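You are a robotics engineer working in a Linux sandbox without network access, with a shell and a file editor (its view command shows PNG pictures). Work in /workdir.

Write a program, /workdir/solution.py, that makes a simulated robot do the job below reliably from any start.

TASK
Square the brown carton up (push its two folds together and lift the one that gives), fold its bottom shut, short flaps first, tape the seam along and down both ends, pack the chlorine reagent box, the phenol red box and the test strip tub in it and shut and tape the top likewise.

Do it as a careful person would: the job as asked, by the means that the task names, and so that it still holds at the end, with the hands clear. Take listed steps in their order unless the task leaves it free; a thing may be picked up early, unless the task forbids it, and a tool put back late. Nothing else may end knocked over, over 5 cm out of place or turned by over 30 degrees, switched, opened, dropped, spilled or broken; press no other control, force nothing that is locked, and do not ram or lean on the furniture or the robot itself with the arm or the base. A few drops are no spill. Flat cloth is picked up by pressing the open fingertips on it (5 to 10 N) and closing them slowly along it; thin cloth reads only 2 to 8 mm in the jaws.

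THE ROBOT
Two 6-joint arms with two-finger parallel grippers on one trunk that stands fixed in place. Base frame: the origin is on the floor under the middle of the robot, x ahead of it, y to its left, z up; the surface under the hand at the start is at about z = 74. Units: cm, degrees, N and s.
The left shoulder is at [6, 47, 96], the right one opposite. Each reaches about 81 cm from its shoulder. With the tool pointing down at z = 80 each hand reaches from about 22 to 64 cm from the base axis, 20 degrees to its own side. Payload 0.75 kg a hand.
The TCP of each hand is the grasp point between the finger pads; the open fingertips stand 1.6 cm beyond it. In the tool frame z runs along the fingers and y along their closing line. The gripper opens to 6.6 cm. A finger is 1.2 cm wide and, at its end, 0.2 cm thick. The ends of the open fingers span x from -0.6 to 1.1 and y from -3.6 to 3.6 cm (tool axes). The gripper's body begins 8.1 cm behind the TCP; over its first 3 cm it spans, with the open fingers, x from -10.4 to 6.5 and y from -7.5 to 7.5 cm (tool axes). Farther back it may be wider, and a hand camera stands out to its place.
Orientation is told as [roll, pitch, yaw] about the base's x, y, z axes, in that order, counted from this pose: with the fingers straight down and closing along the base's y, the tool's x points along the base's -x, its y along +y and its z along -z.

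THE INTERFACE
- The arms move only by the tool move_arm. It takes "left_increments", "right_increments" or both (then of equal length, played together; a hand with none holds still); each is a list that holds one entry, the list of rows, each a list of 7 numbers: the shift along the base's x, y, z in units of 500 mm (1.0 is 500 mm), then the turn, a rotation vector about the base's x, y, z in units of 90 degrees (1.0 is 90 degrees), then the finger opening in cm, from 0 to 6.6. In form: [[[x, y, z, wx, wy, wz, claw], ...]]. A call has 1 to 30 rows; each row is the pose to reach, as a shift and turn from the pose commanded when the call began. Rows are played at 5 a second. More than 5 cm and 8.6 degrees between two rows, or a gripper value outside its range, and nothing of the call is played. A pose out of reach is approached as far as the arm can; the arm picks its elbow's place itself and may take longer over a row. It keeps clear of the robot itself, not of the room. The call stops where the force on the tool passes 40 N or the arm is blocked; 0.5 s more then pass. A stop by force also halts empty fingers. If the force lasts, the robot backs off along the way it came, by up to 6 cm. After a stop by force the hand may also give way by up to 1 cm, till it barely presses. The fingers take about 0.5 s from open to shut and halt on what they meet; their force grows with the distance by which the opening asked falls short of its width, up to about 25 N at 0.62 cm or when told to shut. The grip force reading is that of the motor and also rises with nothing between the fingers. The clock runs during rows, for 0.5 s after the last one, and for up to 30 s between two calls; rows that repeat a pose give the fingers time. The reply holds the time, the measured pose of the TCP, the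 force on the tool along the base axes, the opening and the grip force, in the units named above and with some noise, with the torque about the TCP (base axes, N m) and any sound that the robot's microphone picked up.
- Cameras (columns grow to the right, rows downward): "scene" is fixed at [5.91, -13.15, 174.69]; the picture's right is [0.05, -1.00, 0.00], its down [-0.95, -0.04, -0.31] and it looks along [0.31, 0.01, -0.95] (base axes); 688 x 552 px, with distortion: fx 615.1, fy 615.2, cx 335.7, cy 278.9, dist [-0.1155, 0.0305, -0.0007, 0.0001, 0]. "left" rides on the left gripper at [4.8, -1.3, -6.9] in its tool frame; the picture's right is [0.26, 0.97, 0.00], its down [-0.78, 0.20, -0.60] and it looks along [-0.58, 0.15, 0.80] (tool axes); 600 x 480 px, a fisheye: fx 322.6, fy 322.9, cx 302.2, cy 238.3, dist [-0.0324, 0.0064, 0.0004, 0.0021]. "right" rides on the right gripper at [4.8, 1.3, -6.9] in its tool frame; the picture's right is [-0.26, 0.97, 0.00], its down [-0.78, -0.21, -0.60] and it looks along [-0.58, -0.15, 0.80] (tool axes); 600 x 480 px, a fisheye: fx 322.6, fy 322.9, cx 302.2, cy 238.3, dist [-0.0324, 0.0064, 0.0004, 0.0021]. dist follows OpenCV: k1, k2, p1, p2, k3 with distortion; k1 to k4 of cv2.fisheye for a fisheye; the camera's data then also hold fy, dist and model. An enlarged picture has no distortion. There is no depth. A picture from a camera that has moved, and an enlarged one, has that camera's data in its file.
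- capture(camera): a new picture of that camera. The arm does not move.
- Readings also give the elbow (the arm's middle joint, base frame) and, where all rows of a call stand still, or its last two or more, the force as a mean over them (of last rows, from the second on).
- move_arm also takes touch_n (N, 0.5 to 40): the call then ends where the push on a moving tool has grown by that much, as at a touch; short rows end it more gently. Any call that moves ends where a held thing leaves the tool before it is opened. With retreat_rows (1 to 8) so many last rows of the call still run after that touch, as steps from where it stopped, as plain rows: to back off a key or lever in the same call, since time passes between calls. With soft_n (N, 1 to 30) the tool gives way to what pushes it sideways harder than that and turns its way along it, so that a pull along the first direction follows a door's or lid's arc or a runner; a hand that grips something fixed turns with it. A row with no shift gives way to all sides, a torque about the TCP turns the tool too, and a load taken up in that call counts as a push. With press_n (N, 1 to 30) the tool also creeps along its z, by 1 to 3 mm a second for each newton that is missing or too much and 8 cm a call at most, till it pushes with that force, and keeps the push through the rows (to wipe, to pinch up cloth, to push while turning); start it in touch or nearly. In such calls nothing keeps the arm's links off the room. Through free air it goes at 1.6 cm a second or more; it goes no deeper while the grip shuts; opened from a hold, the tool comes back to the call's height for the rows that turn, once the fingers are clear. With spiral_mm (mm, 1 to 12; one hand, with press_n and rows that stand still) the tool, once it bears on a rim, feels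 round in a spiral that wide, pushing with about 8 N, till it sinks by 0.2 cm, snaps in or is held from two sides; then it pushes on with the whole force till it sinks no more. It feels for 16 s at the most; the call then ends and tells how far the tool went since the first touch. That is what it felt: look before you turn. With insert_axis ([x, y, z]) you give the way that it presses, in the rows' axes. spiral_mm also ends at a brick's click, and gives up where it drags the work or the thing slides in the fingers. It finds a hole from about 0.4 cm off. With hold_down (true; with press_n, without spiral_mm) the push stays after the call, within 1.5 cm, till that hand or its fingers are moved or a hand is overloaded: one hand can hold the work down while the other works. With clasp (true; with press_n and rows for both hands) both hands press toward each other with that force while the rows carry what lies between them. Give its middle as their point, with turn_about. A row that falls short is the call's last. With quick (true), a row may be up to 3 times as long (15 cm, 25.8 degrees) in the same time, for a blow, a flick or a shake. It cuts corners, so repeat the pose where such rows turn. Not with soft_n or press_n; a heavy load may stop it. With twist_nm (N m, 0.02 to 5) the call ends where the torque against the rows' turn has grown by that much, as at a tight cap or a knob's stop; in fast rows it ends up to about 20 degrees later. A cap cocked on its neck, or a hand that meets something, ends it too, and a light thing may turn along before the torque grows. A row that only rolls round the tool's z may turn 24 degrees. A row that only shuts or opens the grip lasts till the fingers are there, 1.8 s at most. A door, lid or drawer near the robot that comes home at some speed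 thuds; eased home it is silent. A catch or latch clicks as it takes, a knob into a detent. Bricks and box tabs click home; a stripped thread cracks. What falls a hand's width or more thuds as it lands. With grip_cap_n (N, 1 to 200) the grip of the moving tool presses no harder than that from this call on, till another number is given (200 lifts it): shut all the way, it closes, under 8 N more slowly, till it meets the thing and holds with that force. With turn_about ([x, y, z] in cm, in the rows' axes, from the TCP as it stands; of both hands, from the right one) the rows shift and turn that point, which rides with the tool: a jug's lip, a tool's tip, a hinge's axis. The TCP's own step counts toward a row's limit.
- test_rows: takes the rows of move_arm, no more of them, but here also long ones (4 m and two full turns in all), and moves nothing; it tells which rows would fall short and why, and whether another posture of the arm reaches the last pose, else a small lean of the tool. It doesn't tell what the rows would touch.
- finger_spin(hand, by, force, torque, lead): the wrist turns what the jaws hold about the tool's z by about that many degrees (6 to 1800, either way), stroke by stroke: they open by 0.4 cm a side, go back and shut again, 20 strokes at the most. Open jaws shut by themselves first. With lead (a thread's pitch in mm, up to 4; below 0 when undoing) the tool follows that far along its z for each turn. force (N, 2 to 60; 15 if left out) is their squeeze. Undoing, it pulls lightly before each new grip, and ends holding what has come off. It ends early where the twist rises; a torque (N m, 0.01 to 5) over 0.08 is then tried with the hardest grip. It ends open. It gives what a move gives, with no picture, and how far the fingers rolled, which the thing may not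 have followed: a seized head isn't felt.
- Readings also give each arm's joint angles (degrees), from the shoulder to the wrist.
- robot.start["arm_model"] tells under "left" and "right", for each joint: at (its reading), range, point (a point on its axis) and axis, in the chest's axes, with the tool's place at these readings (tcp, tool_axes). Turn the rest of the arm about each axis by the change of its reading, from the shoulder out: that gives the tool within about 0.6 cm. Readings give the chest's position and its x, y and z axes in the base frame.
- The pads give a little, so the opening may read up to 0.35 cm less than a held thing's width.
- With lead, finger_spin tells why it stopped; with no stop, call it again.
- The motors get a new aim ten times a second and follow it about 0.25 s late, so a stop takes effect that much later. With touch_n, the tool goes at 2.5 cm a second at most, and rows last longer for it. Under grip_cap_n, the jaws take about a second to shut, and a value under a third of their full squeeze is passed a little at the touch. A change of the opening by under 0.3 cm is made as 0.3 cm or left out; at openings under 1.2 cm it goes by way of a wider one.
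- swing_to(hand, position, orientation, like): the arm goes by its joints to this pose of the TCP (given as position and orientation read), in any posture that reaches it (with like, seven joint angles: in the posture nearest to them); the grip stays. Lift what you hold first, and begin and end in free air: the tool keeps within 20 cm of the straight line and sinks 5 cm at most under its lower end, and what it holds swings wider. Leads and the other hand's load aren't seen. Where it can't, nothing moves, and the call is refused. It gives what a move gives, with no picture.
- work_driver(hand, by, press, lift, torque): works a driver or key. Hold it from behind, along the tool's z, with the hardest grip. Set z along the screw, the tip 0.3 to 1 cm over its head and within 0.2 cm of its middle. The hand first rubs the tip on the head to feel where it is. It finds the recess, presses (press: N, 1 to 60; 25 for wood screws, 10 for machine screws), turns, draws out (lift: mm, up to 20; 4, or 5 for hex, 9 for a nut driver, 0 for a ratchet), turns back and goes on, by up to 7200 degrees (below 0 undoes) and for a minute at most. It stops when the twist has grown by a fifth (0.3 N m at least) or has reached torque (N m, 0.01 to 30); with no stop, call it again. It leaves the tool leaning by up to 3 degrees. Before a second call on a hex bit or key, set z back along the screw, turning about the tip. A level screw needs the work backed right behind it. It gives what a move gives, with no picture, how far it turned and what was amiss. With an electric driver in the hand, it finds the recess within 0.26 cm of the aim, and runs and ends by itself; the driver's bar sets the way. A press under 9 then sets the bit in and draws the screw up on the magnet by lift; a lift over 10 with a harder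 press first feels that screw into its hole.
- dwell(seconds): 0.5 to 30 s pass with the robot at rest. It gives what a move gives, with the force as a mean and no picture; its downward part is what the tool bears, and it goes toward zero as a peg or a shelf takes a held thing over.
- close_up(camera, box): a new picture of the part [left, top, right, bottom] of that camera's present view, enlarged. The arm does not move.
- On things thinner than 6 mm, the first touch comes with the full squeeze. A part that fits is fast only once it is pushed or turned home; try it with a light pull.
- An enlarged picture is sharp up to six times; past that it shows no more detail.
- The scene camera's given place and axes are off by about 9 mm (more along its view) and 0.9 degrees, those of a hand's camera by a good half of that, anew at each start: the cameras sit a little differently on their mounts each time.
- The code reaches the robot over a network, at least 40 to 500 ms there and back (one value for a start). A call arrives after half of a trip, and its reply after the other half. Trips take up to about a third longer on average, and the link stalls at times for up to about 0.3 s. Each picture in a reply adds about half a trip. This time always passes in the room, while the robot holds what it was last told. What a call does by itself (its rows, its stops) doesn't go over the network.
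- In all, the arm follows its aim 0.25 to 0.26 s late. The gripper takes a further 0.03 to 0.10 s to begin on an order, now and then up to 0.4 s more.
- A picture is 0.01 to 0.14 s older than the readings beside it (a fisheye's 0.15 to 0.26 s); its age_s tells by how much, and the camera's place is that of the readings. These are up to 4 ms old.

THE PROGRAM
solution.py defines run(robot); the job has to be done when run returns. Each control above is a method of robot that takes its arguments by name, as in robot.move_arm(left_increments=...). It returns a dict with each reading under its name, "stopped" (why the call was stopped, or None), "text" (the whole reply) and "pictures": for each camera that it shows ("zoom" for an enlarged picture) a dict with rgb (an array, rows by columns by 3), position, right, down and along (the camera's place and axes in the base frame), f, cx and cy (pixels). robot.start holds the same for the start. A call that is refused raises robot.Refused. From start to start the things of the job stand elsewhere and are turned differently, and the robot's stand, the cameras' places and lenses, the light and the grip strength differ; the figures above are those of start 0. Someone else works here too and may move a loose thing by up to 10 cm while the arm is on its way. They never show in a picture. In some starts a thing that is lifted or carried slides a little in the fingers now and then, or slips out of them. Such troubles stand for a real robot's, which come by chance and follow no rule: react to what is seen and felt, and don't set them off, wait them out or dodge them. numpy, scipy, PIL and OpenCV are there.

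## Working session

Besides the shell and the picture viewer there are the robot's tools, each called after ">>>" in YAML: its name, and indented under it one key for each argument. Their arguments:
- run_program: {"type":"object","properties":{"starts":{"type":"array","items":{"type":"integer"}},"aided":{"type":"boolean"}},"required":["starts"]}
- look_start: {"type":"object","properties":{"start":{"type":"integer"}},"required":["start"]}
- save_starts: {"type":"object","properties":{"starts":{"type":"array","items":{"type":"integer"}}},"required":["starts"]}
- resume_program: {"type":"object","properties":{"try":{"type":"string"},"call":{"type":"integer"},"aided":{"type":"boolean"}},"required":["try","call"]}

Start 0 reads:
clock: 0.0
left_position: [32.54, 13.85, 103.09]
left_orientation: [0.7, 0.5, -0.1]
left_force: [0.3, -0.6, -0.2]
left_ft_torque: [0.0, 0.04, 0.0]
left_grip_width: 6.59
left_grip_force: 0.1
left_joint angles: [51.4, 13.5, 0.0, 77.9, 0.0, 89.6, 51.2]
left_elbow: [14.0, 37.0, 123.81]
right_position: [36.36, -20.27, 97.68]
right_orientation: [-0.5, 0.8, 0.2]
right_force: [0.4, -0.5, -0.2]
right_ft_torque: [0.04, 0.0, 0.02]
right_grip_width: 6.59
right_grip_force: 0.1
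right_joint angles: [41.3, 10.9, 0.0, 91.9, 0.2, 78.1, 41.0]
right_elbow: [14.7, -39.4, 124.29]
chest position: [-0.0, -0.01, 95.99]
chest axes: [[1.0, 0.0002, 0.0], [-0.0002, 1.0, 0.0], [0.0, 0.0, 1.0]]
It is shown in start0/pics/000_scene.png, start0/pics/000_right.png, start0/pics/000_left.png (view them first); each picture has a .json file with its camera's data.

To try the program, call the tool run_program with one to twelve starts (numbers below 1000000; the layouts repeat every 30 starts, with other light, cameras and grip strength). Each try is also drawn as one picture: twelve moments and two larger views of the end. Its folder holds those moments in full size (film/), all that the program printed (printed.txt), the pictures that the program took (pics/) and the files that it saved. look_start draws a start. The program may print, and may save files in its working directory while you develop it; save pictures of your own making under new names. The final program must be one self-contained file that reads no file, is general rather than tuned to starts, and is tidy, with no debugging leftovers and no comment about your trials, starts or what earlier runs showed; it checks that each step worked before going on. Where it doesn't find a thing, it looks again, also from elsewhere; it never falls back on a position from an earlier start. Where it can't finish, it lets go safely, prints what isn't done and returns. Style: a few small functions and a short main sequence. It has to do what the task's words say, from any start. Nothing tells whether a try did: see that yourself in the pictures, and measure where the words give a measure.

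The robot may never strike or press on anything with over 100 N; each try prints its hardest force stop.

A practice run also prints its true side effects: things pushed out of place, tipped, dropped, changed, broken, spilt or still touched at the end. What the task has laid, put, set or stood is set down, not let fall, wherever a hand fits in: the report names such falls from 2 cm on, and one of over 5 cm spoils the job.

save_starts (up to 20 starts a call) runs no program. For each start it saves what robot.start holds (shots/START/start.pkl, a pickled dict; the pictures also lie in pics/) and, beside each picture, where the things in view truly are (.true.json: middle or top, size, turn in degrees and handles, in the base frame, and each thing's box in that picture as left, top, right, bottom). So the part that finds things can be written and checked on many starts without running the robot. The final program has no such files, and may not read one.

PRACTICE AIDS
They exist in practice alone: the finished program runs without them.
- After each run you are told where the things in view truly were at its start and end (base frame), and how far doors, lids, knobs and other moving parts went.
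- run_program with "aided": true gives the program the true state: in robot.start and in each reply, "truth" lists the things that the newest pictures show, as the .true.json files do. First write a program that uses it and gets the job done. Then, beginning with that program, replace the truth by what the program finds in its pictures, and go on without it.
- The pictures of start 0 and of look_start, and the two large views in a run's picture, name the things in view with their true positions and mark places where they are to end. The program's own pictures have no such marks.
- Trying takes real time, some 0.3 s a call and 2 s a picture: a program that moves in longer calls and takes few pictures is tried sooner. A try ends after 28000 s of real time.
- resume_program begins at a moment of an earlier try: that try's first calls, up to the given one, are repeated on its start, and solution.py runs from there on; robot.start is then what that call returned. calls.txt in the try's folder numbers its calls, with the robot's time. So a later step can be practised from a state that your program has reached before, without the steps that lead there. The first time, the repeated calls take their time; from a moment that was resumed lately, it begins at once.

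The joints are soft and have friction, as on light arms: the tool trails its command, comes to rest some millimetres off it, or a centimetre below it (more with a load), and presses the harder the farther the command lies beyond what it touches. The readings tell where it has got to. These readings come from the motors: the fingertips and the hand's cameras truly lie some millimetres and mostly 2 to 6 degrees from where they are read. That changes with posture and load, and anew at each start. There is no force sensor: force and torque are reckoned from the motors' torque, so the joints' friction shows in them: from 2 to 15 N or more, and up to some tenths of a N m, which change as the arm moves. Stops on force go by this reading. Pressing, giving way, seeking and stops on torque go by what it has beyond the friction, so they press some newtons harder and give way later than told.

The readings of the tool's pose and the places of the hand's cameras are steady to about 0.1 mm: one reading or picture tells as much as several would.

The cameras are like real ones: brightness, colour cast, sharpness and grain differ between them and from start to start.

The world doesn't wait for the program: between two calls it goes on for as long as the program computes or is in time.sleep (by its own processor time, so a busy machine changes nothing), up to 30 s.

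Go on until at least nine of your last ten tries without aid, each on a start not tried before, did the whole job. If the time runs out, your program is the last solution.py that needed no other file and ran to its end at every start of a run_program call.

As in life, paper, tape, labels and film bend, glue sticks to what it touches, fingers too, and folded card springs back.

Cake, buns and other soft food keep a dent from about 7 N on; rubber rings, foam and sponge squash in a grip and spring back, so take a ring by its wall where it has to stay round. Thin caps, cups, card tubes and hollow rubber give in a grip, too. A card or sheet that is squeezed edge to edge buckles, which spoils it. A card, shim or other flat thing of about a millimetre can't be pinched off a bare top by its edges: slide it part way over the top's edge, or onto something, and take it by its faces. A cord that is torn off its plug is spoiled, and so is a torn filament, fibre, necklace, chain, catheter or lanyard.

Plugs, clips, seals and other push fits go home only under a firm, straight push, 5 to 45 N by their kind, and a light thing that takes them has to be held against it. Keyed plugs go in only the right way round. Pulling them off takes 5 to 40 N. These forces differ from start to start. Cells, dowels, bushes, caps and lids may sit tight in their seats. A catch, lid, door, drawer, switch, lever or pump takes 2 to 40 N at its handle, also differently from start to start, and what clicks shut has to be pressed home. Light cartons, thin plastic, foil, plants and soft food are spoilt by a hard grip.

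```bash
cd /workdir; ls -laR . | head -50; cat start0/pics/*.json; nproc; free -g; python3 -V
```

```text
.:
total 16
drwxr-xr-x  4 agent agent 4096 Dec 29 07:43 .
drwxr-xr-x 22 root  root  4096 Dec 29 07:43 ..
drwxr-xr-x  2 agent agent 4096 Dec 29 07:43 pics
drwxr-xr-x  3 agent agent 4096 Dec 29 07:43 start0

./pics:
total 8
drwxr-xr-x 2 agent agent 4096 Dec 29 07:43 .
drwxr-xr-x 4 agent agent 4096 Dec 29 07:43 ..

./start0:
total 12
drwxr-xr-x 3 agent agent 4096 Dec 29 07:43 .
drwxr-xr-x 4 agent agent 4096 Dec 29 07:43 ..
drwxr-xr-x 2 agent agent 4096 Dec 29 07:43 pics

./start0/pics:
total 1224
drwxr-xr-x 2 agent agent   4096 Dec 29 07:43 .
drwxr-xr-x 3 agent agent   4096 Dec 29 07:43 ..
-rw-r--r-- 1 agent agent    270 Jan  1  1970 000_left.json
-rw-r--r-- 1 agent agent 382952 Jan  1  1970 000_left.png
-rw-r--r-- 1 agent agent    274 Jan  1  1970 000_right.json
-rw-r--r-- 1 agent agent 352998 Jan  1  1970 000_right.png
-rw-r--r-- 1 agent agent    274 Jan  1  1970 000_scene.json
-rw-r--r-- 1 agent agent 491188 Jan  1  1970 000_scene.png
{"position": [27.84, 12.45, 110.2], "right": [-0.2527, 0.9674, 0.0165], "down": [0.7812, 0.194, 0.5933], "along": [0.5708, 0.1628, -0.8048], "f": 322.6, "cx": 302.2, "cy": 238.3, "fy": 322.9, "dist": [-0.0324, 0.0064, 0.0004, 0.0021], "model": "fisheye", "age_s": 0.225}{"position": [31.59, -18.92, 104.53], "right": [0.2534, 0.9673, -0.0097], "down": [0.7838, -0.1993, 0.5882], "along": [0.5669, -0.1567, -0.8087], "f": 322.6, "cx": 302.2, "cy": 238.3, "fy": 322.9, "dist": [-0.0324, 0.0064, 0.0004, 0.0021], "model": "fisheye", "age_s": 0.19}{"position": [5.91, -13.15, 174.69], "right": [0.0451, -0.999, 0.0], "down": [-0.9509, -0.0429, -0.3066], "along": [0.3063, 0.0138, -0.9518], "f": 615.1, "cx": 335.7, "cy": 278.9, "fy": 615.2, "dist":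 [-0.1155, 0.0305, -0.0007, 0.0001, 0], "model": "radial", "age_s": 0.091}2
               total        used        free      shared  buff/cache   available
Mem:               3           0           3           0           0           3
Swap:              0           0           0
Python 3.13.15
```

View /workdir/start0/pics/000_scene.png

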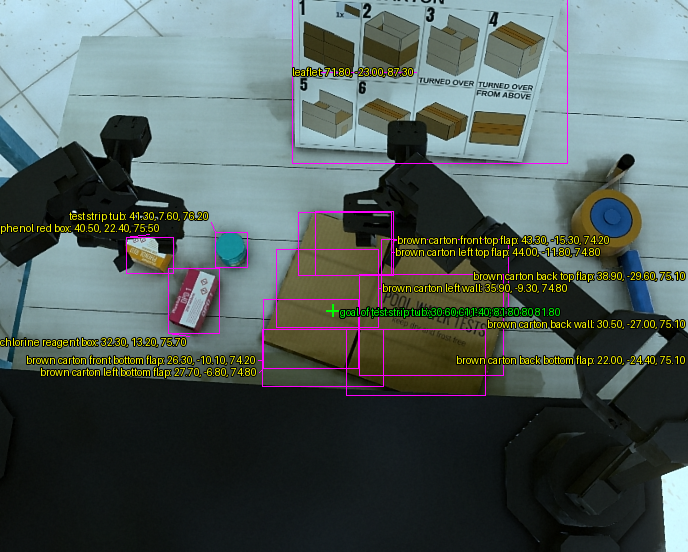

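View /workdir/start0/pics/000_right.png

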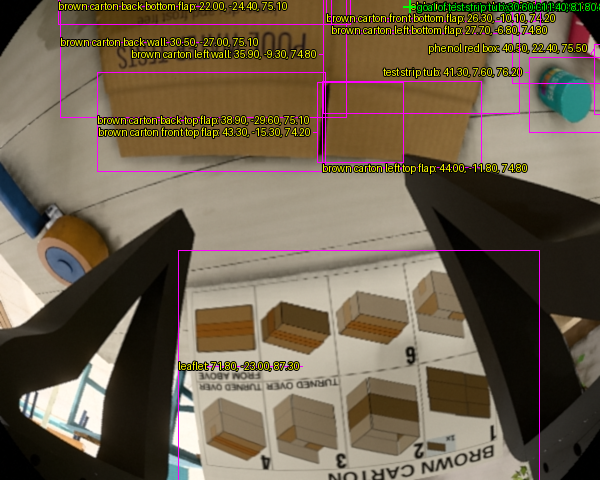

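View /workdir/start0/pics/000_left.png

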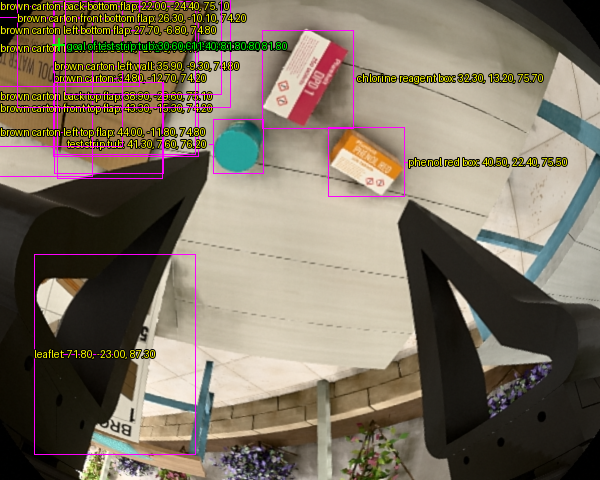

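>>> save_starts:
  starts: [0,1,2,3,4,5,6,7,8,9,10,11,12,13,14,15,16,17,18,19]

```text
shots/0: start.pkl, pics/000_scene.true.json, pics/000_right.true.json, pics/000_left.true.json
shots/1: start.pkl, pics/000_scene.true.json, pics/000_right.true.json, pics/000_left.true.json
shots/2: start.pkl, pics/000_scene.true.json, pics/000_right.true.json, pics/000_left.true.json
shots/3: start.pkl, pics/000_scene.true.json, pics/000_right.true.json, pics/000_left.true.json
shots/4: start.pkl, pics/000_scene.true.json, pics/000_right.true.json, pics/000_left.true.json
shots/5: start.pkl, pics/000_scene.true.json, pics/000_right.true.json, pics/000_left.true.json
shots/6: start.pkl, pics/000_scene.true.json, pics/000_right.true.json, pics/000_left.true.json
shots/7: start.pkl, pics/000_scene.true.json, pics/000_right.true.json, pics/000_left.true.json
shots/8: start.pkl, pics/000_scene.true.json, pics/000_right.true.json, pics/000_left.true.json
shots/9: start.pkl, pics/000_scene.true.json, pics/000_right.true.json, pics/000_left.true.json
shots/10: start.pkl, pics/000_scene.true.json, pics/000_right.true.json, pics/000_left.true.json
shots/11: start.pkl, pics/000_scene.true.json, pics/000_right.true.json, pics/000_left.true.json
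shots/12: start.pkl, pics/000_scene.true.json, pics/000_right.true.json, pics/000_left.true.json
shots/13: start.pkl, pics/000_scene.true.json, pics/000_right.true.json, pics/000_left.true.json
shots/14: start.pkl, pics/000_scene.true.json, pics/000_right.true.json, pics/000_left.true.json
shots/15: start.pkl, pics/000_scene.true.json, pics/000_right.true.json, pics/000_left.true.json
shots/16: start.pkl, pics/000_scene.true.json, pics/000_right.true.json, pics/000_left.true.json
shots/17: start.pkl, pics/000_scene.true.json, pics/000_right.true.json, pics/000_left.true.json
shots/18: start.pkl, pics/000_scene.true.json, pics/000_right.true.json, pics/000_left.true.json
shots/19: start.pkl, pics/000_scene.true.json, pics/000_right.true.json, pics/000_left.true.json
```

>>> look_start:
  start: 1

```text
clock: 0.0
left_position: [28.38, 4.97, 104.45]
left_orientation: [0.9, 0.5, -0.3]
left_force: [-0.7, 0.2, 0.8]
left_ft_torque: [0.01, 0.04, 0.01]
left_grip_width: 6.59
left_grip_force: 0.1
left_joint angles: [61.9, 25.3, 0.0, 57.3, 0.1, 98.4, 61.6]
left_elbow: [14.62, 30.88, 120.6]
right_position: [42.42, -32.1, 105.43]
right_orientation: [-0.2, 0.8, 0.1]
right_force: [-0.7, -0.3, 0.7]
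right_ft_torque: [0.0, 0.01, -0.02]
right_grip_width: 6.59
right_grip_force: 0.0
right_joint angles: [22.2, 7.2, 0.0, 82.1, 0.1, 91.6, 22.1]
right_elbow: [14.89, -43.43, 125.01]
chest position: [-0.0, 0.0, 95.99]
chest axes: [[1.0, 0.0, 0.0], [0.0, 1.0, 0.0], [0.0, 0.0, 1.0]]
pictures: runs/002_start1/pics/000_scene.png, runs/002_start1/pics/000_right.png, runs/002_start1/pics/000_left.png
```

```bash
cd /workdir; ls -R shots/0 runs; python3 - <<'E'
import json,pickle
for t in json.load(open('shots/0/pics/000_scene.true.json')) if isinstance(json.load(open('shots/0/pics/000_scene.true.json')),list) else [json.load(open('shots/0/pics/000_scene.true.json'))]:
    print(t)
s=pickle.load(open('shots/0/start.pkl','rb'))
for k,v in s.items():
    if k=='pictures':
        for c,p in v.items(): print(c,{a:(b if a!='rgb' else b.shape) for a,b in p.items()})
    else: print(k,':',v)
E
```

```text
runs:
002_start1

runs/002_start1:
pics

runs/002_start1/pics:
000_left.json
000_left.png
000_right.json
000_right.png
000_scene.json
000_scene.png

shots/0:
pics
start.pkl

shots/0/pics:
000_left.json
000_left.png
000_left.true.json
000_right.json
000_right.png
000_right.true.json
000_scene.json
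000_scene.png
000_scene.true.json
{'time_s': 0.0, 'things': [{'name': 'brown carton', 'centre': [34.8, -12.7, 74.2], 'size': [22.0, 10.1, 0.4], 'yaw': -107.0, 'tilt': 0, 'foot_top_z': [74.0, 74.3]}, {'name': 'chlorine reagent box', 'centre': [32.3, 13.2, 75.7], 'size': [9.5, 4.8, 3.4], 'yaw': -15.0, 'tilt': 0, 'foot_top_z': [74.0, 77.4], 'box': [168, 268, 219, 333]}, {'name': 'brown carton inside', 'top': [30.6, -11.4, 81.8], 'size': [20.8, 13.8], 'yaw': -107.0}, {'name': 'phenol red box', 'centre': [40.5, 22.4, 75.5], 'size': [7.5, 4.4, 3.0], 'yaw': 71.0, 'tilt': 0, 'foot_top_z': [74.0, 77.0], 'box': [126, 237, 173, 273]}, {'name': 'test strip tub', 'centre': [41.3, 7.6, 76.2], 'size': [5.0, 5.0, 4.5], 'yaw': -40.0, 'tilt': 0, 'foot_top_z': [74.0, 78.5], 'box': [215, 232, 247, 267]}, {'name': 'brown carton back wall', 'centre': [30.5, -27.0, 75.1], 'moves': 'turns', 'axis': [-0.96, 0.29, 0.0], 'pivot': [27.2, -37.5, 74.9], 'now': 178.0, 'shut_open': [90.0, 0.0], 'box': [359, 274, 503, 375]}, {'name': 'brown carton back top flap', 'centre': [38.9, -29.6, 75.1], 'handles': [[41.8, -30.5, 75.1]], 'moves': 'turns', 'axis': [0.29, 0.96, 0.0], 'pivot': [35.3, -28.5, 75.1], 'now': 0.0, 'shut_open': [90.0, 0.0], 'box': [381, 239, 508, 315]}, {'name': 'brown carton front top flap', 'centre': [43.3, -15.3, 74.2], 'handles': [[46.2, -16.1, 74.2]], 'moves': 'turns', 'axis': [-0.29, -0.96, 0.0], 'pivot': [39.7, -14.2, 74.2], 'now': 0.0, 'shut_open': [90.0, 0.0], 'box': [315, 211, 393, 275]}, {'name': 'brown carton left wall', 'centre': [35.9, -9.3, 74.8], 'moves': 'turns', 'axis': [-0.96, 0.29, 0.0], 'pivot': [33.7, -16.5, 74.9], 'now': 2.0, 'shut_open': [90.0, 0.0], 'box': [276, 249, 378, 327]}, {'name': 'brown carton left top flap', 'centre': [44.0, -11.8, 74.8], 'handles': [[46.8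, -12.7, 74.8]], 'moves': 'turns', 'axis': [0.29, 0.96, -0.03], 'pivot': [40.3, -10.7, 74.8], 'now': 0.0, 'shut_open': [90.0, 0.0], 'box': [298, 212, 391, 275]}, {'name': 'brown carton back bottom flap', 'centre': [22.0, -24.4, 75.1], 'handles': [[18.1, -26.9, 75.1]], 'moves': 'turns', 'axis': [-0.29, -0.96, 0.0], 'pivot': [25.6, -25.5, 75.1], 'now': 0.0, 'shut_open': [90.0, 0.0], 'box': [346, 329, 485, 395]}, {'name': 'brown carton front bottom flap', 'centre': [26.3, -10.1, 74.2], 'handles': [[24.5, -5.8, 74.2]], 'moves': 'turns', 'axis': [0.29, 0.96, 0.0], 'pivot': [30.0, -11.2, 74.2], 'now': 0.0, 'shut_open': [90.0, 0.0], 'box': [262, 329, 383, 386]}, {'name': 'brown carton left bottom flap', 'centre': [27.7, -6.8, 74.8], 'handles': [[24.2, -8.3, 74.9]], 'moves': 'turns', 'axis': [-0.29, -0.96, 0.03], 'pivot': [31.4, -7.9, 74.8], 'now': 0.0, 'shut_open': [90.0, 0.0], 'box': [263, 299, 358, 368]}, {'name': 'leaflet', 'centre': [71.8, -23.0, 87.3], 'size': [42.0, 19.3, 26.5], 'yaw': -91.0, 'tilt': 0, 'foot_top_z': [74.0, 100.5], 'box': [292, -14, 567, 163]}]}
stopped : None
text : clock: 0.0
left_position: [32.54, 13.85, 103.09]
left_orientation: [0.7, 0.5, -0.1]
left_force: [0.3, -0.6, -0.2]
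left_ft_torque: [0.0, 0.04, 0.0]
left_grip_width: 6.59
left_grip_force: 0.1
left_joint angles: [51.4, 13.5, 0.0, 77.9, 0.0, 89.6, 51.2]
left_elbow: [14.0, 37.0, 123.81]
right_position: [36.36, -20.27, 97.68]
right_orientation: [-0.5, 0.8, 0.2]
right_force: [0.4, -0.5, -0.2]
right_ft_torque: [0.04, 0.0, 0.02]
right_grip_width: 6.59
right_grip_force: 0.1
right_joint angles: [41.3, 10.9, 0.0, 91.9, 0.2, 78.1, 41.0]
right_elbow: [14.7, -39.4, 124.29]
chest position: [-0.0, -0.01, 95.99]
chest axes: [[1.0, 0.0002, 0.0], [-0.0002, 1.0, 0.0], [0.0, 0.0, 1.0]]
clock : 0.0
left_position : [32.54, 13.85, 103.09]
left_orientation : [0.7, 0.5, -0.1]
left_force : [0.3, -0.6, -0.2]
left_ft_torque : [0.0, 0.04, 0.0]
left_grip_width : 6.59
left_grip_force : 0.1
left_joint angles : [51.4, 13.5, 0.0, 77.9, 0.0, 89.6, 51.2]
left_elbow : [14.0, 37.0, 123.81]
right_position : [36.36, -20.27, 97.68]
right_orientation : [-0.5, 0.8, 0.2]
right_force : [0.4, -0.5, -0.2]
right_ft_torque : [0.04, 0.0, 0.02]
right_grip_width : 6.59
right_grip_force : 0.1
right_joint angles : [41.3, 10.9, 0.0, 91.9, 0.2, 78.1, 41.0]
right_elbow : [14.7, -39.4, 124.29]
chest position : [-0.0, -0.01, 95.99]
chest axes : [[1.0, 0.0002, 0.0], [-0.0002, 1.0, 0.0], [0.0, 0.0, 1.0]]
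scene {'position': array([  5.91, -13.15, 174.69]), 'right': array([ 0.0451, -0.999 ,  0.    ]), 'down': array([-0.9509, -0.0429, -0.3066]), 'along': array([ 0.3063,  0.0138, -0.9518]), 'f': 615.1, 'cx': 335.7, 'cy': 278.9, 'fy': 615.2, 'dist': array([-1.155e-01,  3.050e-02, -7.000e-04,  1.000e-04,  0.000e+00]), 'model': 'radial', 'age_s': 0.091, 'rgb': (552, 688, 3)}
right {'position': array([ 31.59, -18.92, 104.53]), 'right': array([ 0.2534,  0.9673, -0.0097]), 'down': array([ 0.7838, -0.1993,  0.5882]), 'along': array([ 0.5669, -0.1567, -0.8087]), 'f': 322.6, 'cx': 302.2, 'cy': 238.3, 'fy': 322.9, 'dist': array([-0.0324,  0.0064,  0.0004,  0.0021]), 'model': 'fisheye', 'age_s': 0.19, 'rgb': (480, 600, 3)}
left {'position': array([ 27.84,  12.45, 110.2 ]), 'right': array([-0.2527,  0.9674,  0.0165]), 'down': array([0.7812, 0.194 , 0.5933]), 'along': array([ 0.5708,  0.1628, -0.8048]), 'f': 322.6, 'cx': 302.2, 'cy': 238.3, 'fy': 322.9, 'dist': array([-0.0324,  0.0064,  0.0004,  0.0021]), 'model': 'fisheye', 'age_s': 0.225, 'rgb': (480, 600, 3)}
arm_model : {'left': {'at': [51.36, 13.5, 0.0, 77.86, -0.04, 89.56, 51.17], 'range': [[-175.0, 175.0], [-104.0, 70.0], [0.0, 0.0], [2.0, 178.0], [-175.0, 175.0], [-105.0, 126.0], [-175.0, 175.0]], 'point': [[6.0, 47.0, -4.8], [6.0, 47.0, 0.0], [6.0, 47.0, 0.0], [13.99, 37.01, 27.78], [26.47, 21.39, 27.31], [32.71, 13.58, 27.07], [32.61, 13.71, 16.6]], 'axis': [[0.0, 0.0, -1.0], [0.7811, 0.6244, 0.0], [0.0, 0.0, 0.0], [0.7811, 0.6244, 0.0], [-0.6242, 0.7809, 0.0237], [0.7811, 0.6244, 0.0007], [0.0095, -0.013, 0.9999]], 'slides': [False, False, False, False, False, False, False], 'tcp': [32.53, 13.84, 7.1], 'tool_axes': [[-1.0, 0.0025, 0.0088], [0.0027, 0.9999, 0.013], [-0.0087, 0.013, -0.9999]]}, 'right': {'at': [41.29, 10.9, 0.0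, 91.94, 0.18, 78.07, 40.98], 'range': [[-175.0, 175.0], [-104.0, 70.0], [0.0, 0.0], [2.0, 178.0], [-175.0, 175.0], [-105.0, 126.0], [-175.0, 175.0]], 'point': [[6.0, -47.0, -4.81], [6.0, -47.0, 0.0], [6.0, -47.0, 0.0], [14.66, -39.4, 28.33], [29.31, -26.53, 23.88], [36.64, -20.1, 21.66], [36.49, -20.18, 11.19]], 'axis': [[0.0, 0.0, 1.0], [-0.6598, 0.7514, 0.0], [0.0, 0.0, 0.0], [-0.6598, 0.7514, 0.0], [0.7326, 0.6433, -0.2224], [-0.6593, 0.7519, 0.0031], [-0.0141, -0.0082, -0.9999]], 'slides': [False, False, False, False, False, False, False], 'tcp': [36.36, -20.26, 1.69], 'tool_axes': [[-0.9999, -0.0038, 0.0133], [-0.0039, 1.0, -0.0082], [-0.0133, -0.0082, -0.9999]]}}
```

View /workdir/runs/002_start1/pics/000_scene.png

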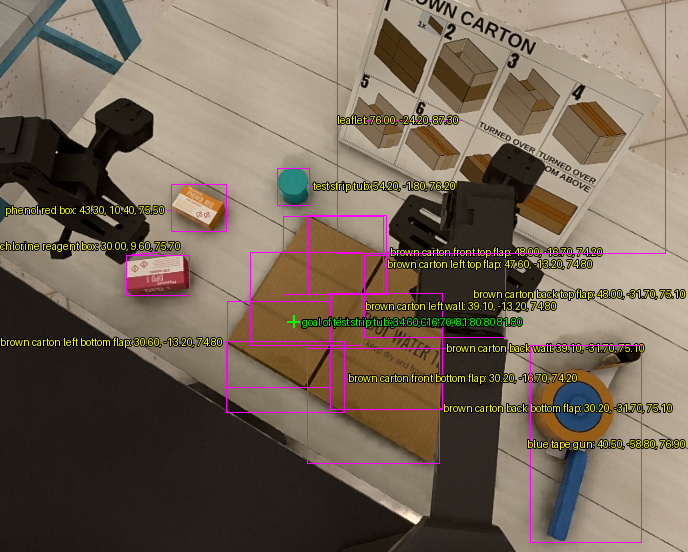

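>>> save_starts:
  starts: [20,21,22,23,24,25,26,27,28,29,30,31]

```text
shots/20: start.pkl, pics/000_scene.true.json, pics/000_right.true.json, pics/000_left.true.json
shots/21: start.pkl, pics/000_scene.true.json, pics/000_right.true.json, pics/000_left.true.json
shots/22: start.pkl, pics/000_scene.true.json, pics/000_right.true.json, pics/000_left.true.json
shots/23: start.pkl, pics/000_scene.true.json, pics/000_right.true.json, pics/000_left.true.json
shots/24: start.pkl, pics/000_scene.true.json, pics/000_right.true.json, pics/000_left.true.json
shots/25: start.pkl, pics/000_scene.true.json, pics/000_right.true.json, pics/000_left.true.json
shots/26: start.pkl, pics/000_scene.true.json, pics/000_right.true.json, pics/000_left.true.json
shots/27: start.pkl, pics/000_scene.true.json, pics/000_right.true.json, pics/000_left.true.json
shots/28: start.pkl, pics/000_scene.true.json, pics/000_right.true.json, pics/000_left.true.json
shots/29: start.pkl, pics/000_scene.true.json, pics/000_right.true.json, pics/000_left.true.json
shots/30: start.pkl, pics/000_scene.true.json, pics/000_right.true.json, pics/000_left.true.json
shots/31: start.pkl, pics/000_scene.true.json, pics/000_right.true.json, pics/000_left.true.json
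```

```bash
cd /workdir; cat > tab.py <<'E'
import json,pickle,glob
for s in range(32):
    T={}
    for c in ['scene','left','right']:
        for t in json.load(open(f'shots/{s}/pics/000_{c}.true.json'))['things']:
            T.setdefault(t['name'],t)
    st=pickle.load(open(f'shots/{s}/start.pkl','rb'))
    print('==',s,'cam',st['pictures']['scene']['position'],st['pictures']['scene']['right'],'L',st['left_position'],'R',st['right_position'])
    for n,t in T.items():
        if 'flap' in n or 'wall' in n or 'inside' in n: continue
        print('   ',n,t.get('centre'),t.get('size'),t.get('yaw'),{k:v for k,v in t.items() if k not in('name','centre','size','yaw','box','tilt','foot_top_z')})
E
python3 tab.py
```

```text
== 0 cam [  5.91 -13.15 174.69] [ 0.0451 -0.999   0.    ] L [32.54, 13.85, 103.09] R [36.36, -20.27, 97.68]
    brown carton [34.8, -12.7, 74.2] [22.0, 10.1, 0.4] -107.0 {}
    chlorine reagent box [32.3, 13.2, 75.7] [9.5, 4.8, 3.4] -15.0 {}
    phenol red box [40.5, 22.4, 75.5] [7.5, 4.4, 3.0] 71.0 {}
    test strip tub [41.3, 7.6, 76.2] [5.0, 5.0, 4.5] -40.0 {}
    leaflet [71.8, -23.0, 87.3] [42.0, 19.3, 26.5] -91.0 {}
== 1 cam [ 19.89 -32.23 170.41] [ 0.4956 -0.8685  0.    ] L [28.38, 4.97, 104.45] R [42.42, -32.1, 105.43]
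    brown carton [39.1, -16.7, 74.2] [22.0, 10.1, 0.4] -90.0 {}
    chlorine reagent box [30.0, 9.6, 75.7] [9.5, 4.8, 3.4] 127.0 {}
    phenol red box [43.3, 10.4, 75.5] [7.5, 4.4, 3.0] -88.0 {}
    test strip tub [54.2, -1.8, 76.2] [5.0, 5.0, 4.5] 62.0 {}
    blue tape gun [40.5, -58.8, 76.9] [30.7, 12.5, 5.8] 10.0 {'handles': [[31.6, -62.1, 76.9]]}
    leaflet [76.0, -24.2, 87.3] [42.0, 19.3, 26.5] -90.0 {}
== 2 cam [ 24.68  -8.42 178.16] [-0.222  -0.9751  0.    ] L [32.47, 13.78, 102.6] R [38.26, -16.54, 98.77]
    brown carton [35.7, -13.3, 74.2] [22.0, 10.1, 0.4] -62.0 {}
    chlorine reagent box [28.5, 9.1, 75.7] [9.5, 4.8, 3.4] 30.0 {}
    phenol red box [38.0, 21.6, 75.5] [7.5, 4.4, 3.0] -41.0 {}
    test strip tub [55.8, 21.0, 76.2] [5.0, 5.0, 4.5] 122.0 {}
    leaflet [75.2, -13.1, 87.3] [42.0, 19.3, 26.5] -90.0 {}
== 3 cam [ 10.48  -8.99 172.98] [ 0.1881 -0.9822  0.    ] L [31.45, 16.19, 105.97] R [34.46, -7.58, 100.52]
    brown carton [38.4, -6.9, 74.2] [22.0, 10.1, 0.4] -66.0 {}
    chlorine reagent box [35.1, 29.0, 75.7] [9.5, 4.8, 3.4] 155.0 {}
    phenol red box [52.6, 25.3, 75.5] [7.5, 4.4, 3.0] -70.0 {}
    test strip tub [45.9, 14.7, 76.2] [5.0, 5.0, 4.5] -118.0 {}
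== 4 cam [ 25.   -26.7  174.52] [ 0.4774 -0.8787  0.    ] L [34.59, 6.65, 101.75] R [34.83, -23.07, 103.44]
    brown carton [36.8, -16.7, 74.2] [22.0, 10.1, 0.4] -108.0 {}
    chlorine reagent box [28.1, 8.1, 75.7] [9.5, 4.8, 3.4] -2.0 {}
    phenol red box [42.0, 11.2, 75.5] [7.5, 4.4, 3.0] 72.0 {}
    test strip tub [50.2, 16.7, 76.2] [5.0, 5.0, 4.5] -89.0 {}
== 5 cam [ 19.68 -27.47 177.39] [ 0.4767 -0.8791  0.    ] L [34.81, 5.28, 103.51] R [41.34, -39.84, 104.99]
    brown carton [36.6, -23.1, 74.2] [22.0, 10.1, 0.4] -78.0 {}
    chlorine reagent box [47.1, 4.1, 75.7] [9.5, 4.8, 3.4] 170.0 {}
    phenol red box [52.5, 18.3, 75.5] [7.5, 4.4, 3.0] 120.0 {}
    test strip tub [30.7, 0.6, 76.2] [5.0, 5.0, 4.5] -172.0 {}
    blue tape gun [45.9, -61.9, 76.9] [30.7, 12.5, 5.8] 16.0 {'handles': [[37.4, -66.2, 76.9]]}
    leaflet [71.5, -23.9, 87.3] [42.0, 19.3, 26.5] -92.0 {}
== 6 cam [ 12.9  -43.04 205.09] [ 0.5463 -0.8376  0.    ] L [34.86, 5.22, 103.61] R [43.39, -31.45, 100.54]
    brown carton [41.5, -17.2, 74.2] [22.0, 10.1, 0.4] -104.0 {}
    chlorine reagent box [32.1, 11.0, 75.7] [9.5, 4.8, 3.4] 66.0 {}
    phenol red box [26.1, -0.4, 75.5] [7.5, 4.4, 3.0] -24.0 {}
    test strip tub [59.8, 5.2, 76.2] [5.0, 5.0, 4.5] -128.0 {}
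    leaflet [75.5, -33.7, 87.3] [42.0, 19.3, 26.5] -89.0 {}
    blue tape gun [49.5, -67.2, 76.9] [30.7, 12.5, 5.8] 24.0 {'handles': [[41.7, -72.5, 76.9]]}
== 7 cam [  7.65  -6.15 173.56] [-0.1445 -0.9895  0.    ] L [34.29, 8.11, 103.94] R [36.83, -19.56, 103.48]
    brown carton [39.1, -16.7, 74.2] [22.0, 10.1, 0.4] -90.0 {}
    chlorine reagent box [29.5, 9.5, 75.7] [9.5, 4.8, 3.4] 29.0 {}
    phenol red box [36.2, 20.6, 75.5] [7.5, 4.4, 3.0] 39.0 {}
    test strip tub [54.4, 0.2, 76.2] [5.0, 5.0, 4.5] 81.0 {}
    leaflet [76.0, -24.2, 87.3] [42.0, 19.3, 26.5] -90.0 {}
== 8 cam [  7.73   3.2  172.67] [-0.4727 -0.8812  0.    ] L [32.71, 13.21, 99.43] R [31.78, -15.37, 102.3]
    brown carton [35.0, -14.4, 74.2] [22.0, 10.1, 0.4] -78.0 {}
    chlorine reagent box [28.0, 13.9, 75.7] [9.5, 4.8, 3.4] 59.0 {}
    phenol red box [38.1, 22.3, 75.5] [7.5, 4.4, 3.0] 89.0 {}
    test strip tub [39.5, 10.7, 76.2] [5.0, 5.0, 4.5] -101.0 {}
    leaflet [68.9, -17.1, 87.3] [42.0, 19.3, 26.5] -90.0 {}
== 9 cam [ 32.24  -8.92 178.7 ] [ 0.3825 -0.924   0.    ] L [32.31, 14.21, 100.55] R [26.96, -10.08, 105.98]
    chlorine reagent box [48.4, 13.9, 75.7] [9.5, 4.8, 3.4] 57.0 {}
    phenol red box [47.7, 29.4, 75.5] [7.5, 4.4, 3.0] 45.0 {}
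    test strip tub [60.0, 19.9, 76.2] [5.0, 5.0, 4.5] -20.0 {}
== 10 cam [ 24.4    2.96 176.65] [-0.78   -0.6258  0.    ] L [34.64, 6.58, 103.25] R [38.29, -21.95, 100.92]
    brown carton [37.4, -16.8, 74.2] [22.0, 10.1, 0.4] -74.0 {}
    chlorine reagent box [41.1, 5.3, 75.7] [9.5, 4.8, 3.4] -152.0 {}
    phenol red box [46.9, 21.6, 75.5] [7.5, 4.4, 3.0] 42.0 {}
    test strip tub [53.6, 12.3, 76.2] [5.0, 5.0, 4.5] -175.0 {}
    leaflet [76.0, -24.2, 87.3] [42.0, 19.3, 26.5] -90.0 {}
== 11 cam [  2.68   7.02 206.36] [-0.221  -0.9753  0.    ] L [33.35, 11.71, 101.95] R [31.64, -15.74, 105.47]
    chlorine reagent box [50.7, 29.5, 75.7] [9.5, 4.8, 3.4] -168.0 {}
    phenol red box [29.4, 19.3, 75.5] [7.5, 4.4, 3.0] 36.0 {}
    test strip tub [39.5, 11.3, 76.2] [5.0, 5.0, 4.5] -99.0 {}
== 12 cam [ 18.51   8.98 171.83] [-0.4895 -0.872   0.    ] L [35.83, 21.38, 99.11] R [27.85, -7.47, 107.26]
    brown carton [36.0, -4.1, 74.2] [22.0, 10.1, 0.4] -78.0 {}
    chlorine reagent box [42.6, 20.5, 75.7] [9.5, 4.8, 3.4] -34.0 {}
    phenol red box [31.6, 26.9, 75.5] [7.5, 4.4, 3.0] 141.0 {}
    test strip tub [55.7, 16.3, 76.2] [5.0, 5.0, 4.5] -112.0 {}
== 13 cam [  4.   -10.15 179.96] [-7.e-04 -1.e+00  0.e+00] L [34.88, 4.76, 99.34] R [39.4, -22.7, 97.04]
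    brown carton [40.1, -20.3, 74.2] [22.0, 10.1, 0.4] -109.0 {}
    chlorine reagent box [36.3, 9.6, 75.7] [9.5, 4.8, 3.4] 173.0 {}
    phenol red box [33.9, 27.4, 75.5] [7.5, 4.4, 3.0] 100.0 {}
    test strip tub [57.9, 5.2, 76.2] [5.0, 5.0, 4.5] 112.0 {}
    leaflet [76.0, -24.2, 87.3] [42.0, 19.3, 26.5] -90.0 {}
== 14 cam [ 15.32   0.43 172.23] [-0.3059 -0.9521  0.    ] L [30.37, 18.08, 106.84] R [33.01, -12.33, 99.02]
    chlorine reagent box [32.5, 12.6, 75.7] [9.5, 4.8, 3.4] -179.0 {}
    phenol red box [39.8, 25.5, 75.5] [7.5, 4.4, 3.0] -44.0 {}
    test strip tub [57.7, 12.3, 76.2] [5.0, 5.0, 4.5] -83.0 {}
== 15 cam [ 21.86  -2.63 177.81] [-0.2878 -0.9577  0.    ] L [31.78, 15.54, 105.01] R [39.51, -13.32, 96.55]
    brown carton [37.3, -6.5, 74.2] [22.0, 10.1, 0.4] -109.0 {}
    chlorine reagent box [28.1, 12.5, 75.7] [9.5, 4.8, 3.4] 30.0 {}
    phenol red box [33.2, 27.9, 75.5] [7.5, 4.4, 3.0] -90.0 {}
    test strip tub [53.1, 13.7, 76.2] [5.0, 5.0, 4.5] 9.0 {}
    leaflet [72.1, -12.2, 87.3] [42.0, 19.3, 26.5] -90.0 {}
    blue tape gun [49.0, -48.2, 76.9] [30.7, 12.5, 5.8] 21.0 {'handles': [[40.8, -53.1, 76.9]]}
== 16 cam [  7.55   7.86 206.68] [-0.397  -0.9178  0.    ] L [33.45, 11.27, 102.65] R [39.91, -21.6, 99.02]
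    brown carton [37.3, -7.2, 74.2] [22.0, 10.1, 0.4] -77.0 {}
    chlorine reagent box [32.0, 14.1, 75.7] [9.5, 4.8, 3.4] -41.0 {}
    phenol red box [43.4, 23.1, 75.5] [7.5, 4.4, 3.0] -164.0 {}
    test strip tub [60.3, 2.5, 76.2] [5.0, 5.0, 4.5] -67.0 {}
    blue tape gun [42.4, -51.0, 76.9] [30.7, 12.5, 5.8] -4.0 {'handles': [[33.0, -52.1, 76.9]]}
    leaflet [75.6, -20.8, 87.3] [42.0, 19.3, 26.5] -91.0 {}
== 17 cam [ -10.88 -111.84  166.07] [ 0.8418 -0.5397  0.    ] L [35.09, 2.32, 97.41] R [32.62, -30.32, 100.76]
    brown carton [38.5, -28.6, 74.2] [22.0, 10.1, 0.4] -81.0 {}
    chlorine reagent box [35.7, -7.2, 75.7] [9.5, 4.8, 3.4] 54.0 {}
    phenol red box [45.5, 16.6, 75.5] [7.5, 4.4, 3.0] 179.0 {}
    test strip tub [54.4, -8.5, 76.2] [5.0, 5.0, 4.5] -118.0 {}
== 18 cam [  8.38 -13.45 213.71] [ 0.0285 -0.9996  0.    ] L [28.46, 4.77, 106.4] R [38.57, -22.09, 101.24]
    brown carton [35.5, -17.2, 74.2] [22.0, 10.1, 0.4] -63.0 {}
    chlorine reagent box [29.9, 6.3, 75.7] [9.5, 4.8, 3.4] 131.0 {}
    phenol red box [46.3, 6.0, 75.5] [7.5, 4.4, 3.0] -92.0 {}
    test strip tub [40.5, 24.5, 76.2] [5.0, 5.0, 4.5] 51.0 {}
    leaflet [75.5, -26.6, 87.3] [42.0, 19.3, 26.5] -89.0 {}
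== 19 cam [ 16.31 -11.75 180.17] [-0.3817 -0.9243  0.    ] L [27.64, 8.45, 106.78] R [44.22, -26.18, 99.5]
    brown carton [30.9, -15.3, 74.2] [22.0, 10.1, 0.4] -105.0 {}
    chlorine reagent box [48.4, 1.9, 75.7] [9.5, 4.8, 3.4] -136.0 {}
    phenol red box [39.3, 21.8, 75.5] [7.5, 4.4, 3.0] -87.0 {}
    test strip tub [30.8, 8.1, 76.2] [5.0, 5.0, 4.5] -159.0 {}
    leaflet [68.9, -24.2, 87.3] [42.0, 19.3, 26.5] -90.0 {}
    blue tape gun [39.6, -63.0, 76.9] [30.7, 12.5, 5.8] 2.0 {'handles': [[30.3, -65.0, 76.9]]}
== 20 cam [ 15.82  -0.44 181.27] [-0.4206 -0.9073  0.    ] L [31.64, 15.78, 107.5] R [33.66, -10.41, 97.36]
    brown carton [36.7, -9.3, 74.2] [22.0, 10.1, 0.4] -111.0 {}
    chlorine reagent box [47.0, 18.1, 75.7] [9.5, 4.8, 3.4] -117.0 {}
    phenol red box [37.8, 24.9, 75.5] [7.5, 4.4, 3.0] 51.0 {}
    test strip tub [34.9, 36.5, 76.2] [5.0, 5.0, 4.5] -43.0 {}
    leaflet [71.9, -12.5, 87.3] [42.0, 19.3, 26.5] -90.0 {}
    blue tape gun [49.8, -45.3, 76.9] [30.7, 12.5, 5.8] -8.0 {'handles': [[40.3, -45.8, 76.9]]}
== 21 cam [ 17.74   8.58 170.48] [-0.6667 -0.7453  0.    ] L [33.19, 12.05, 103.46] R [30.23, -18.28, 107.39]
    brown carton [39.1, -16.7, 74.2] [22.0, 10.1, 0.4] -90.0 {}
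    chlorine reagent box [30.0, 11.2, 75.7] [9.5, 4.8, 3.4] -9.0 {}
    phenol red box [49.2, 19.9, 75.5] [7.5, 4.4, 3.0] 35.0 {}
    test strip tub [41.2, 15.8, 76.2] [5.0, 5.0, 4.5] 60.0 {}
== 22 cam [-12.44 -12.41 206.4 ] [ 0.0536 -0.9986  0.    ] L [34.78, 5.63, 103.48] R [40.29, -27.85, 102.55]
    brown carton [34.9, -16.2, 74.2] [22.0, 10.1, 0.4] -93.0 {}
    chlorine reagent box [36.4, 9.6, 75.7] [9.5, 4.8, 3.4] 50.0 {}
    phenol red box [34.6, 22.3, 75.5] [7.5, 4.4, 3.0] -176.0 {}
    test strip tub [56.2, 2.7, 76.2] [5.0, 5.0, 4.5] -149.0 {}
    leaflet [68.5, -24.4, 87.3] [42.0, 19.3, 26.5] -90.0 {}
    blue tape gun [41.8, -60.2, 76.9] [30.7, 12.5, 5.8] -10.0 {'handles': [[32.2, -60.2, 76.9]]}
== 23 cam [ 12.38 -25.98 171.56] [ 0.3517 -0.9361  0.    ] L [28.09, 6.59, 107.09] R [41.27, -19.84, 97.0]
    chlorine reagent box [55.0, 4.8, 75.7] [9.5, 4.8, 3.4] -55.0 {}
    phenol red box [29.6, 16.2, 75.5] [7.5, 4.4, 3.0] 103.0 {}
    test strip tub [39.5, 7.8, 76.2] [5.0, 5.0, 4.5] 2.0 {}
    leaflet [72.4, -27.7, 87.3] [42.0, 19.3, 26.5] -90.0 {}
== 24 cam [ 17.68  -5.35 169.03] [-0.237  -0.9715  0.    ] L [33.85, 9.96, 101.37] R [41.06, -21.22, 97.49]
    brown carton [38.1, -11.5, 74.2] [22.0, 10.1, 0.4] -87.0 {}
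    chlorine reagent box [38.4, 16.8, 75.7] [9.5, 4.8, 3.4] 138.0 {}
    phenol red box [58.3, 14.4, 75.5] [7.5, 4.4, 3.0] 79.0 {}
    test strip tub [55.2, 3.2, 76.2] [5.0, 5.0, 4.5] 53.0 {}
    leaflet [76.1, -19.5, 87.3] [42.0, 19.3, 26.5] -90.0 {}
    blue tape gun [41.0, -60.3, 76.9] [30.7, 12.5, 5.8] 0.0 {'handles': [[31.7, -62.0, 76.9]]}
== 25 cam [ 10.03  -9.72 203.47] [-0.0508 -0.9987  0.    ] L [38.29, 16.49, 96.71] R [36.33, -20.49, 101.53]
    brown carton [44.2, -10.9, 74.2] [22.0, 10.1, 0.4] -81.0 {}
    chlorine reagent box [30.1, 6.3, 75.7] [9.5, 4.8, 3.4] 69.0 {}
    phenol red box [43.1, 17.0, 75.5] [7.5, 4.4, 3.0] 9.0 {}
    test strip tub [53.7, 19.9, 76.2] [5.0, 5.0, 4.5] 125.0 {}
== 26 cam [ 18.85  16.9  195.99] [-0.1271 -0.9919  0.    ] L [37.29, 64.95, 96.82] R [32.66, -25.96, 107.54]
    chlorine reagent box [45.0, 0.6, 75.7] [9.5, 4.8, 3.4] 126.0 {}
    phenol red box [56.4, 19.6, 75.5] [7.5, 4.4, 3.0] 48.0 {}
    test strip tub [61.1, 11.3, 76.2] [5.0, 5.0, 4.5] 131.0 {}
    side brush [41.6, 85.6, 75.2] [3.1, 5.7, 2.5] -94.0 {}
    fork pin [54.6, 100.2, 74.8] [4.9, 1.6, 1.6] -90.0 {}
== 27 cam [ -0.85  37.84 190.56] [-0.8242 -0.5663  0.    ] L [35.03, 3.5, 99.66] R [33.41, -30.85, 100.63]
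    brown carton [41.1, -23.6, 74.2] [22.0, 10.1, 0.4] -88.0 {}
    chlorine reagent box [37.2, 6.8, 75.7] [9.5, 4.8, 3.4] 51.0 {}
    phenol red box [45.0, 15.8, 75.5] [7.5, 4.4, 3.0] -52.0 {}
    test strip tub [60.6, -3.3, 76.2] [5.0, 5.0, 4.5] -162.0 {}
== 28 cam [ 16.16  70.43 137.22] [-0.9436 -0.331   0.    ] L [31.02, 16.88, 107.3] R [26.49, -11.44, 106.72]
    brown carton [34.4, -10.8, 74.2] [22.0, 10.1, 0.4] -56.0 {}
    chlorine reagent box [28.3, 16.6, 75.7] [9.5, 4.8, 3.4] -123.0 {}
    phenol red box [39.0, 33.8, 75.5] [7.5, 4.4, 3.0] 96.0 {}
    test strip tub [50.1, 11.0, 76.2] [5.0, 5.0, 4.5] -36.0 {}
== 29 cam [ -1.23 -35.57 201.23] [ 0.5529 -0.8333  0.    ] L [32.79, 13.12, 104.35] R [36.42, -20.26, 101.69]
    brown carton [38.1, -10.0, 74.2] [22.0, 10.1, 0.4] -71.0 {}
    chlorine reagent box [31.5, 22.8, 75.7] [9.5, 4.8, 3.4] -151.0 {}
    phenol red box [52.4, 13.7, 75.5] [7.5, 4.4, 3.0] 150.0 {}
    test strip tub [42.1, 11.1, 76.2] [5.0, 5.0, 4.5] -90.0 {}
    leaflet [68.3, -16.2, 87.3] [42.0, 19.3, 26.5] -88.0 {}
    blue tape gun [31.4, -56.2, 76.9] [30.7, 12.5, 5.8] 32.0 {'handles': [[24.4, -62.6, 76.9]]}
== 30 cam [  2.65 -15.96 210.69] [ 0.0981 -0.9952  0.    ] L [33.5, 11.19, 100.64] R [32.77, -12.89, 105.22]
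    brown carton [34.8, -12.7, 74.2] [22.0, 10.1, 0.4] -107.0 {}
    chlorine reagent box [32.3, 13.2, 75.7] [9.5, 4.8, 3.4] -15.0 {}
    phenol red box [40.5, 22.4, 75.5] [7.5, 4.4, 3.0] 71.0 {}
    test strip tub [41.3, 7.6, 76.2] [5.0, 5.0, 4.5] -40.0 {}
== 31 cam [ 24.37 -25.96 172.25] [ 0.372  -0.9282  0.    ] L [28.38, 5.05, 104.62] R [45.89, -35.46, 98.83]
    brown carton [39.1, -16.7, 74.2] [22.0, 10.1, 0.4] -90.0 {}
    chlorine reagent box [30.0, 9.6, 75.7] [9.5, 4.8, 3.4] 127.0 {}
    phenol red box [43.3, 10.4, 75.5] [7.5, 4.4, 3.0] -88.0 {}
    test strip tub [54.2, -1.8, 76.2] [5.0, 5.0, 4.5] 62.0 {}
    blue tape gun [40.5, -58.8, 76.9] [30.7, 12.5, 5.8] 10.0 {'handles': [[31.6, -62.1, 76.9]]}
    leaflet [76.0, -24.2, 87.3] [42.0, 19.3, 26.5] -90.0 {}
```

```bash
cd /workdir; mkdir -p v; python3 - <<'E'
import pickle,numpy as np
from PIL import Image,ImageDraw
for k in range(2):
    W=Image.new('RGB',(4*480,4*385))
    for i in range(16):
        s=k*16+i
        st=pickle.load(open(f'shots/{s}/start.pkl','rb'))
        im=Image.fromarray(st['pictures']['scene']['rgb']).resize((480,385))
        ImageDraw.Draw(im).text((5,5),str(s),fill=(255,0,0),font_size=24)
        W.paste(im,((i%4)*480,(i//4)*385))
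    W.save(f'v/all{k}.jpg',quality=88)
E
```

```text
(no output)
```

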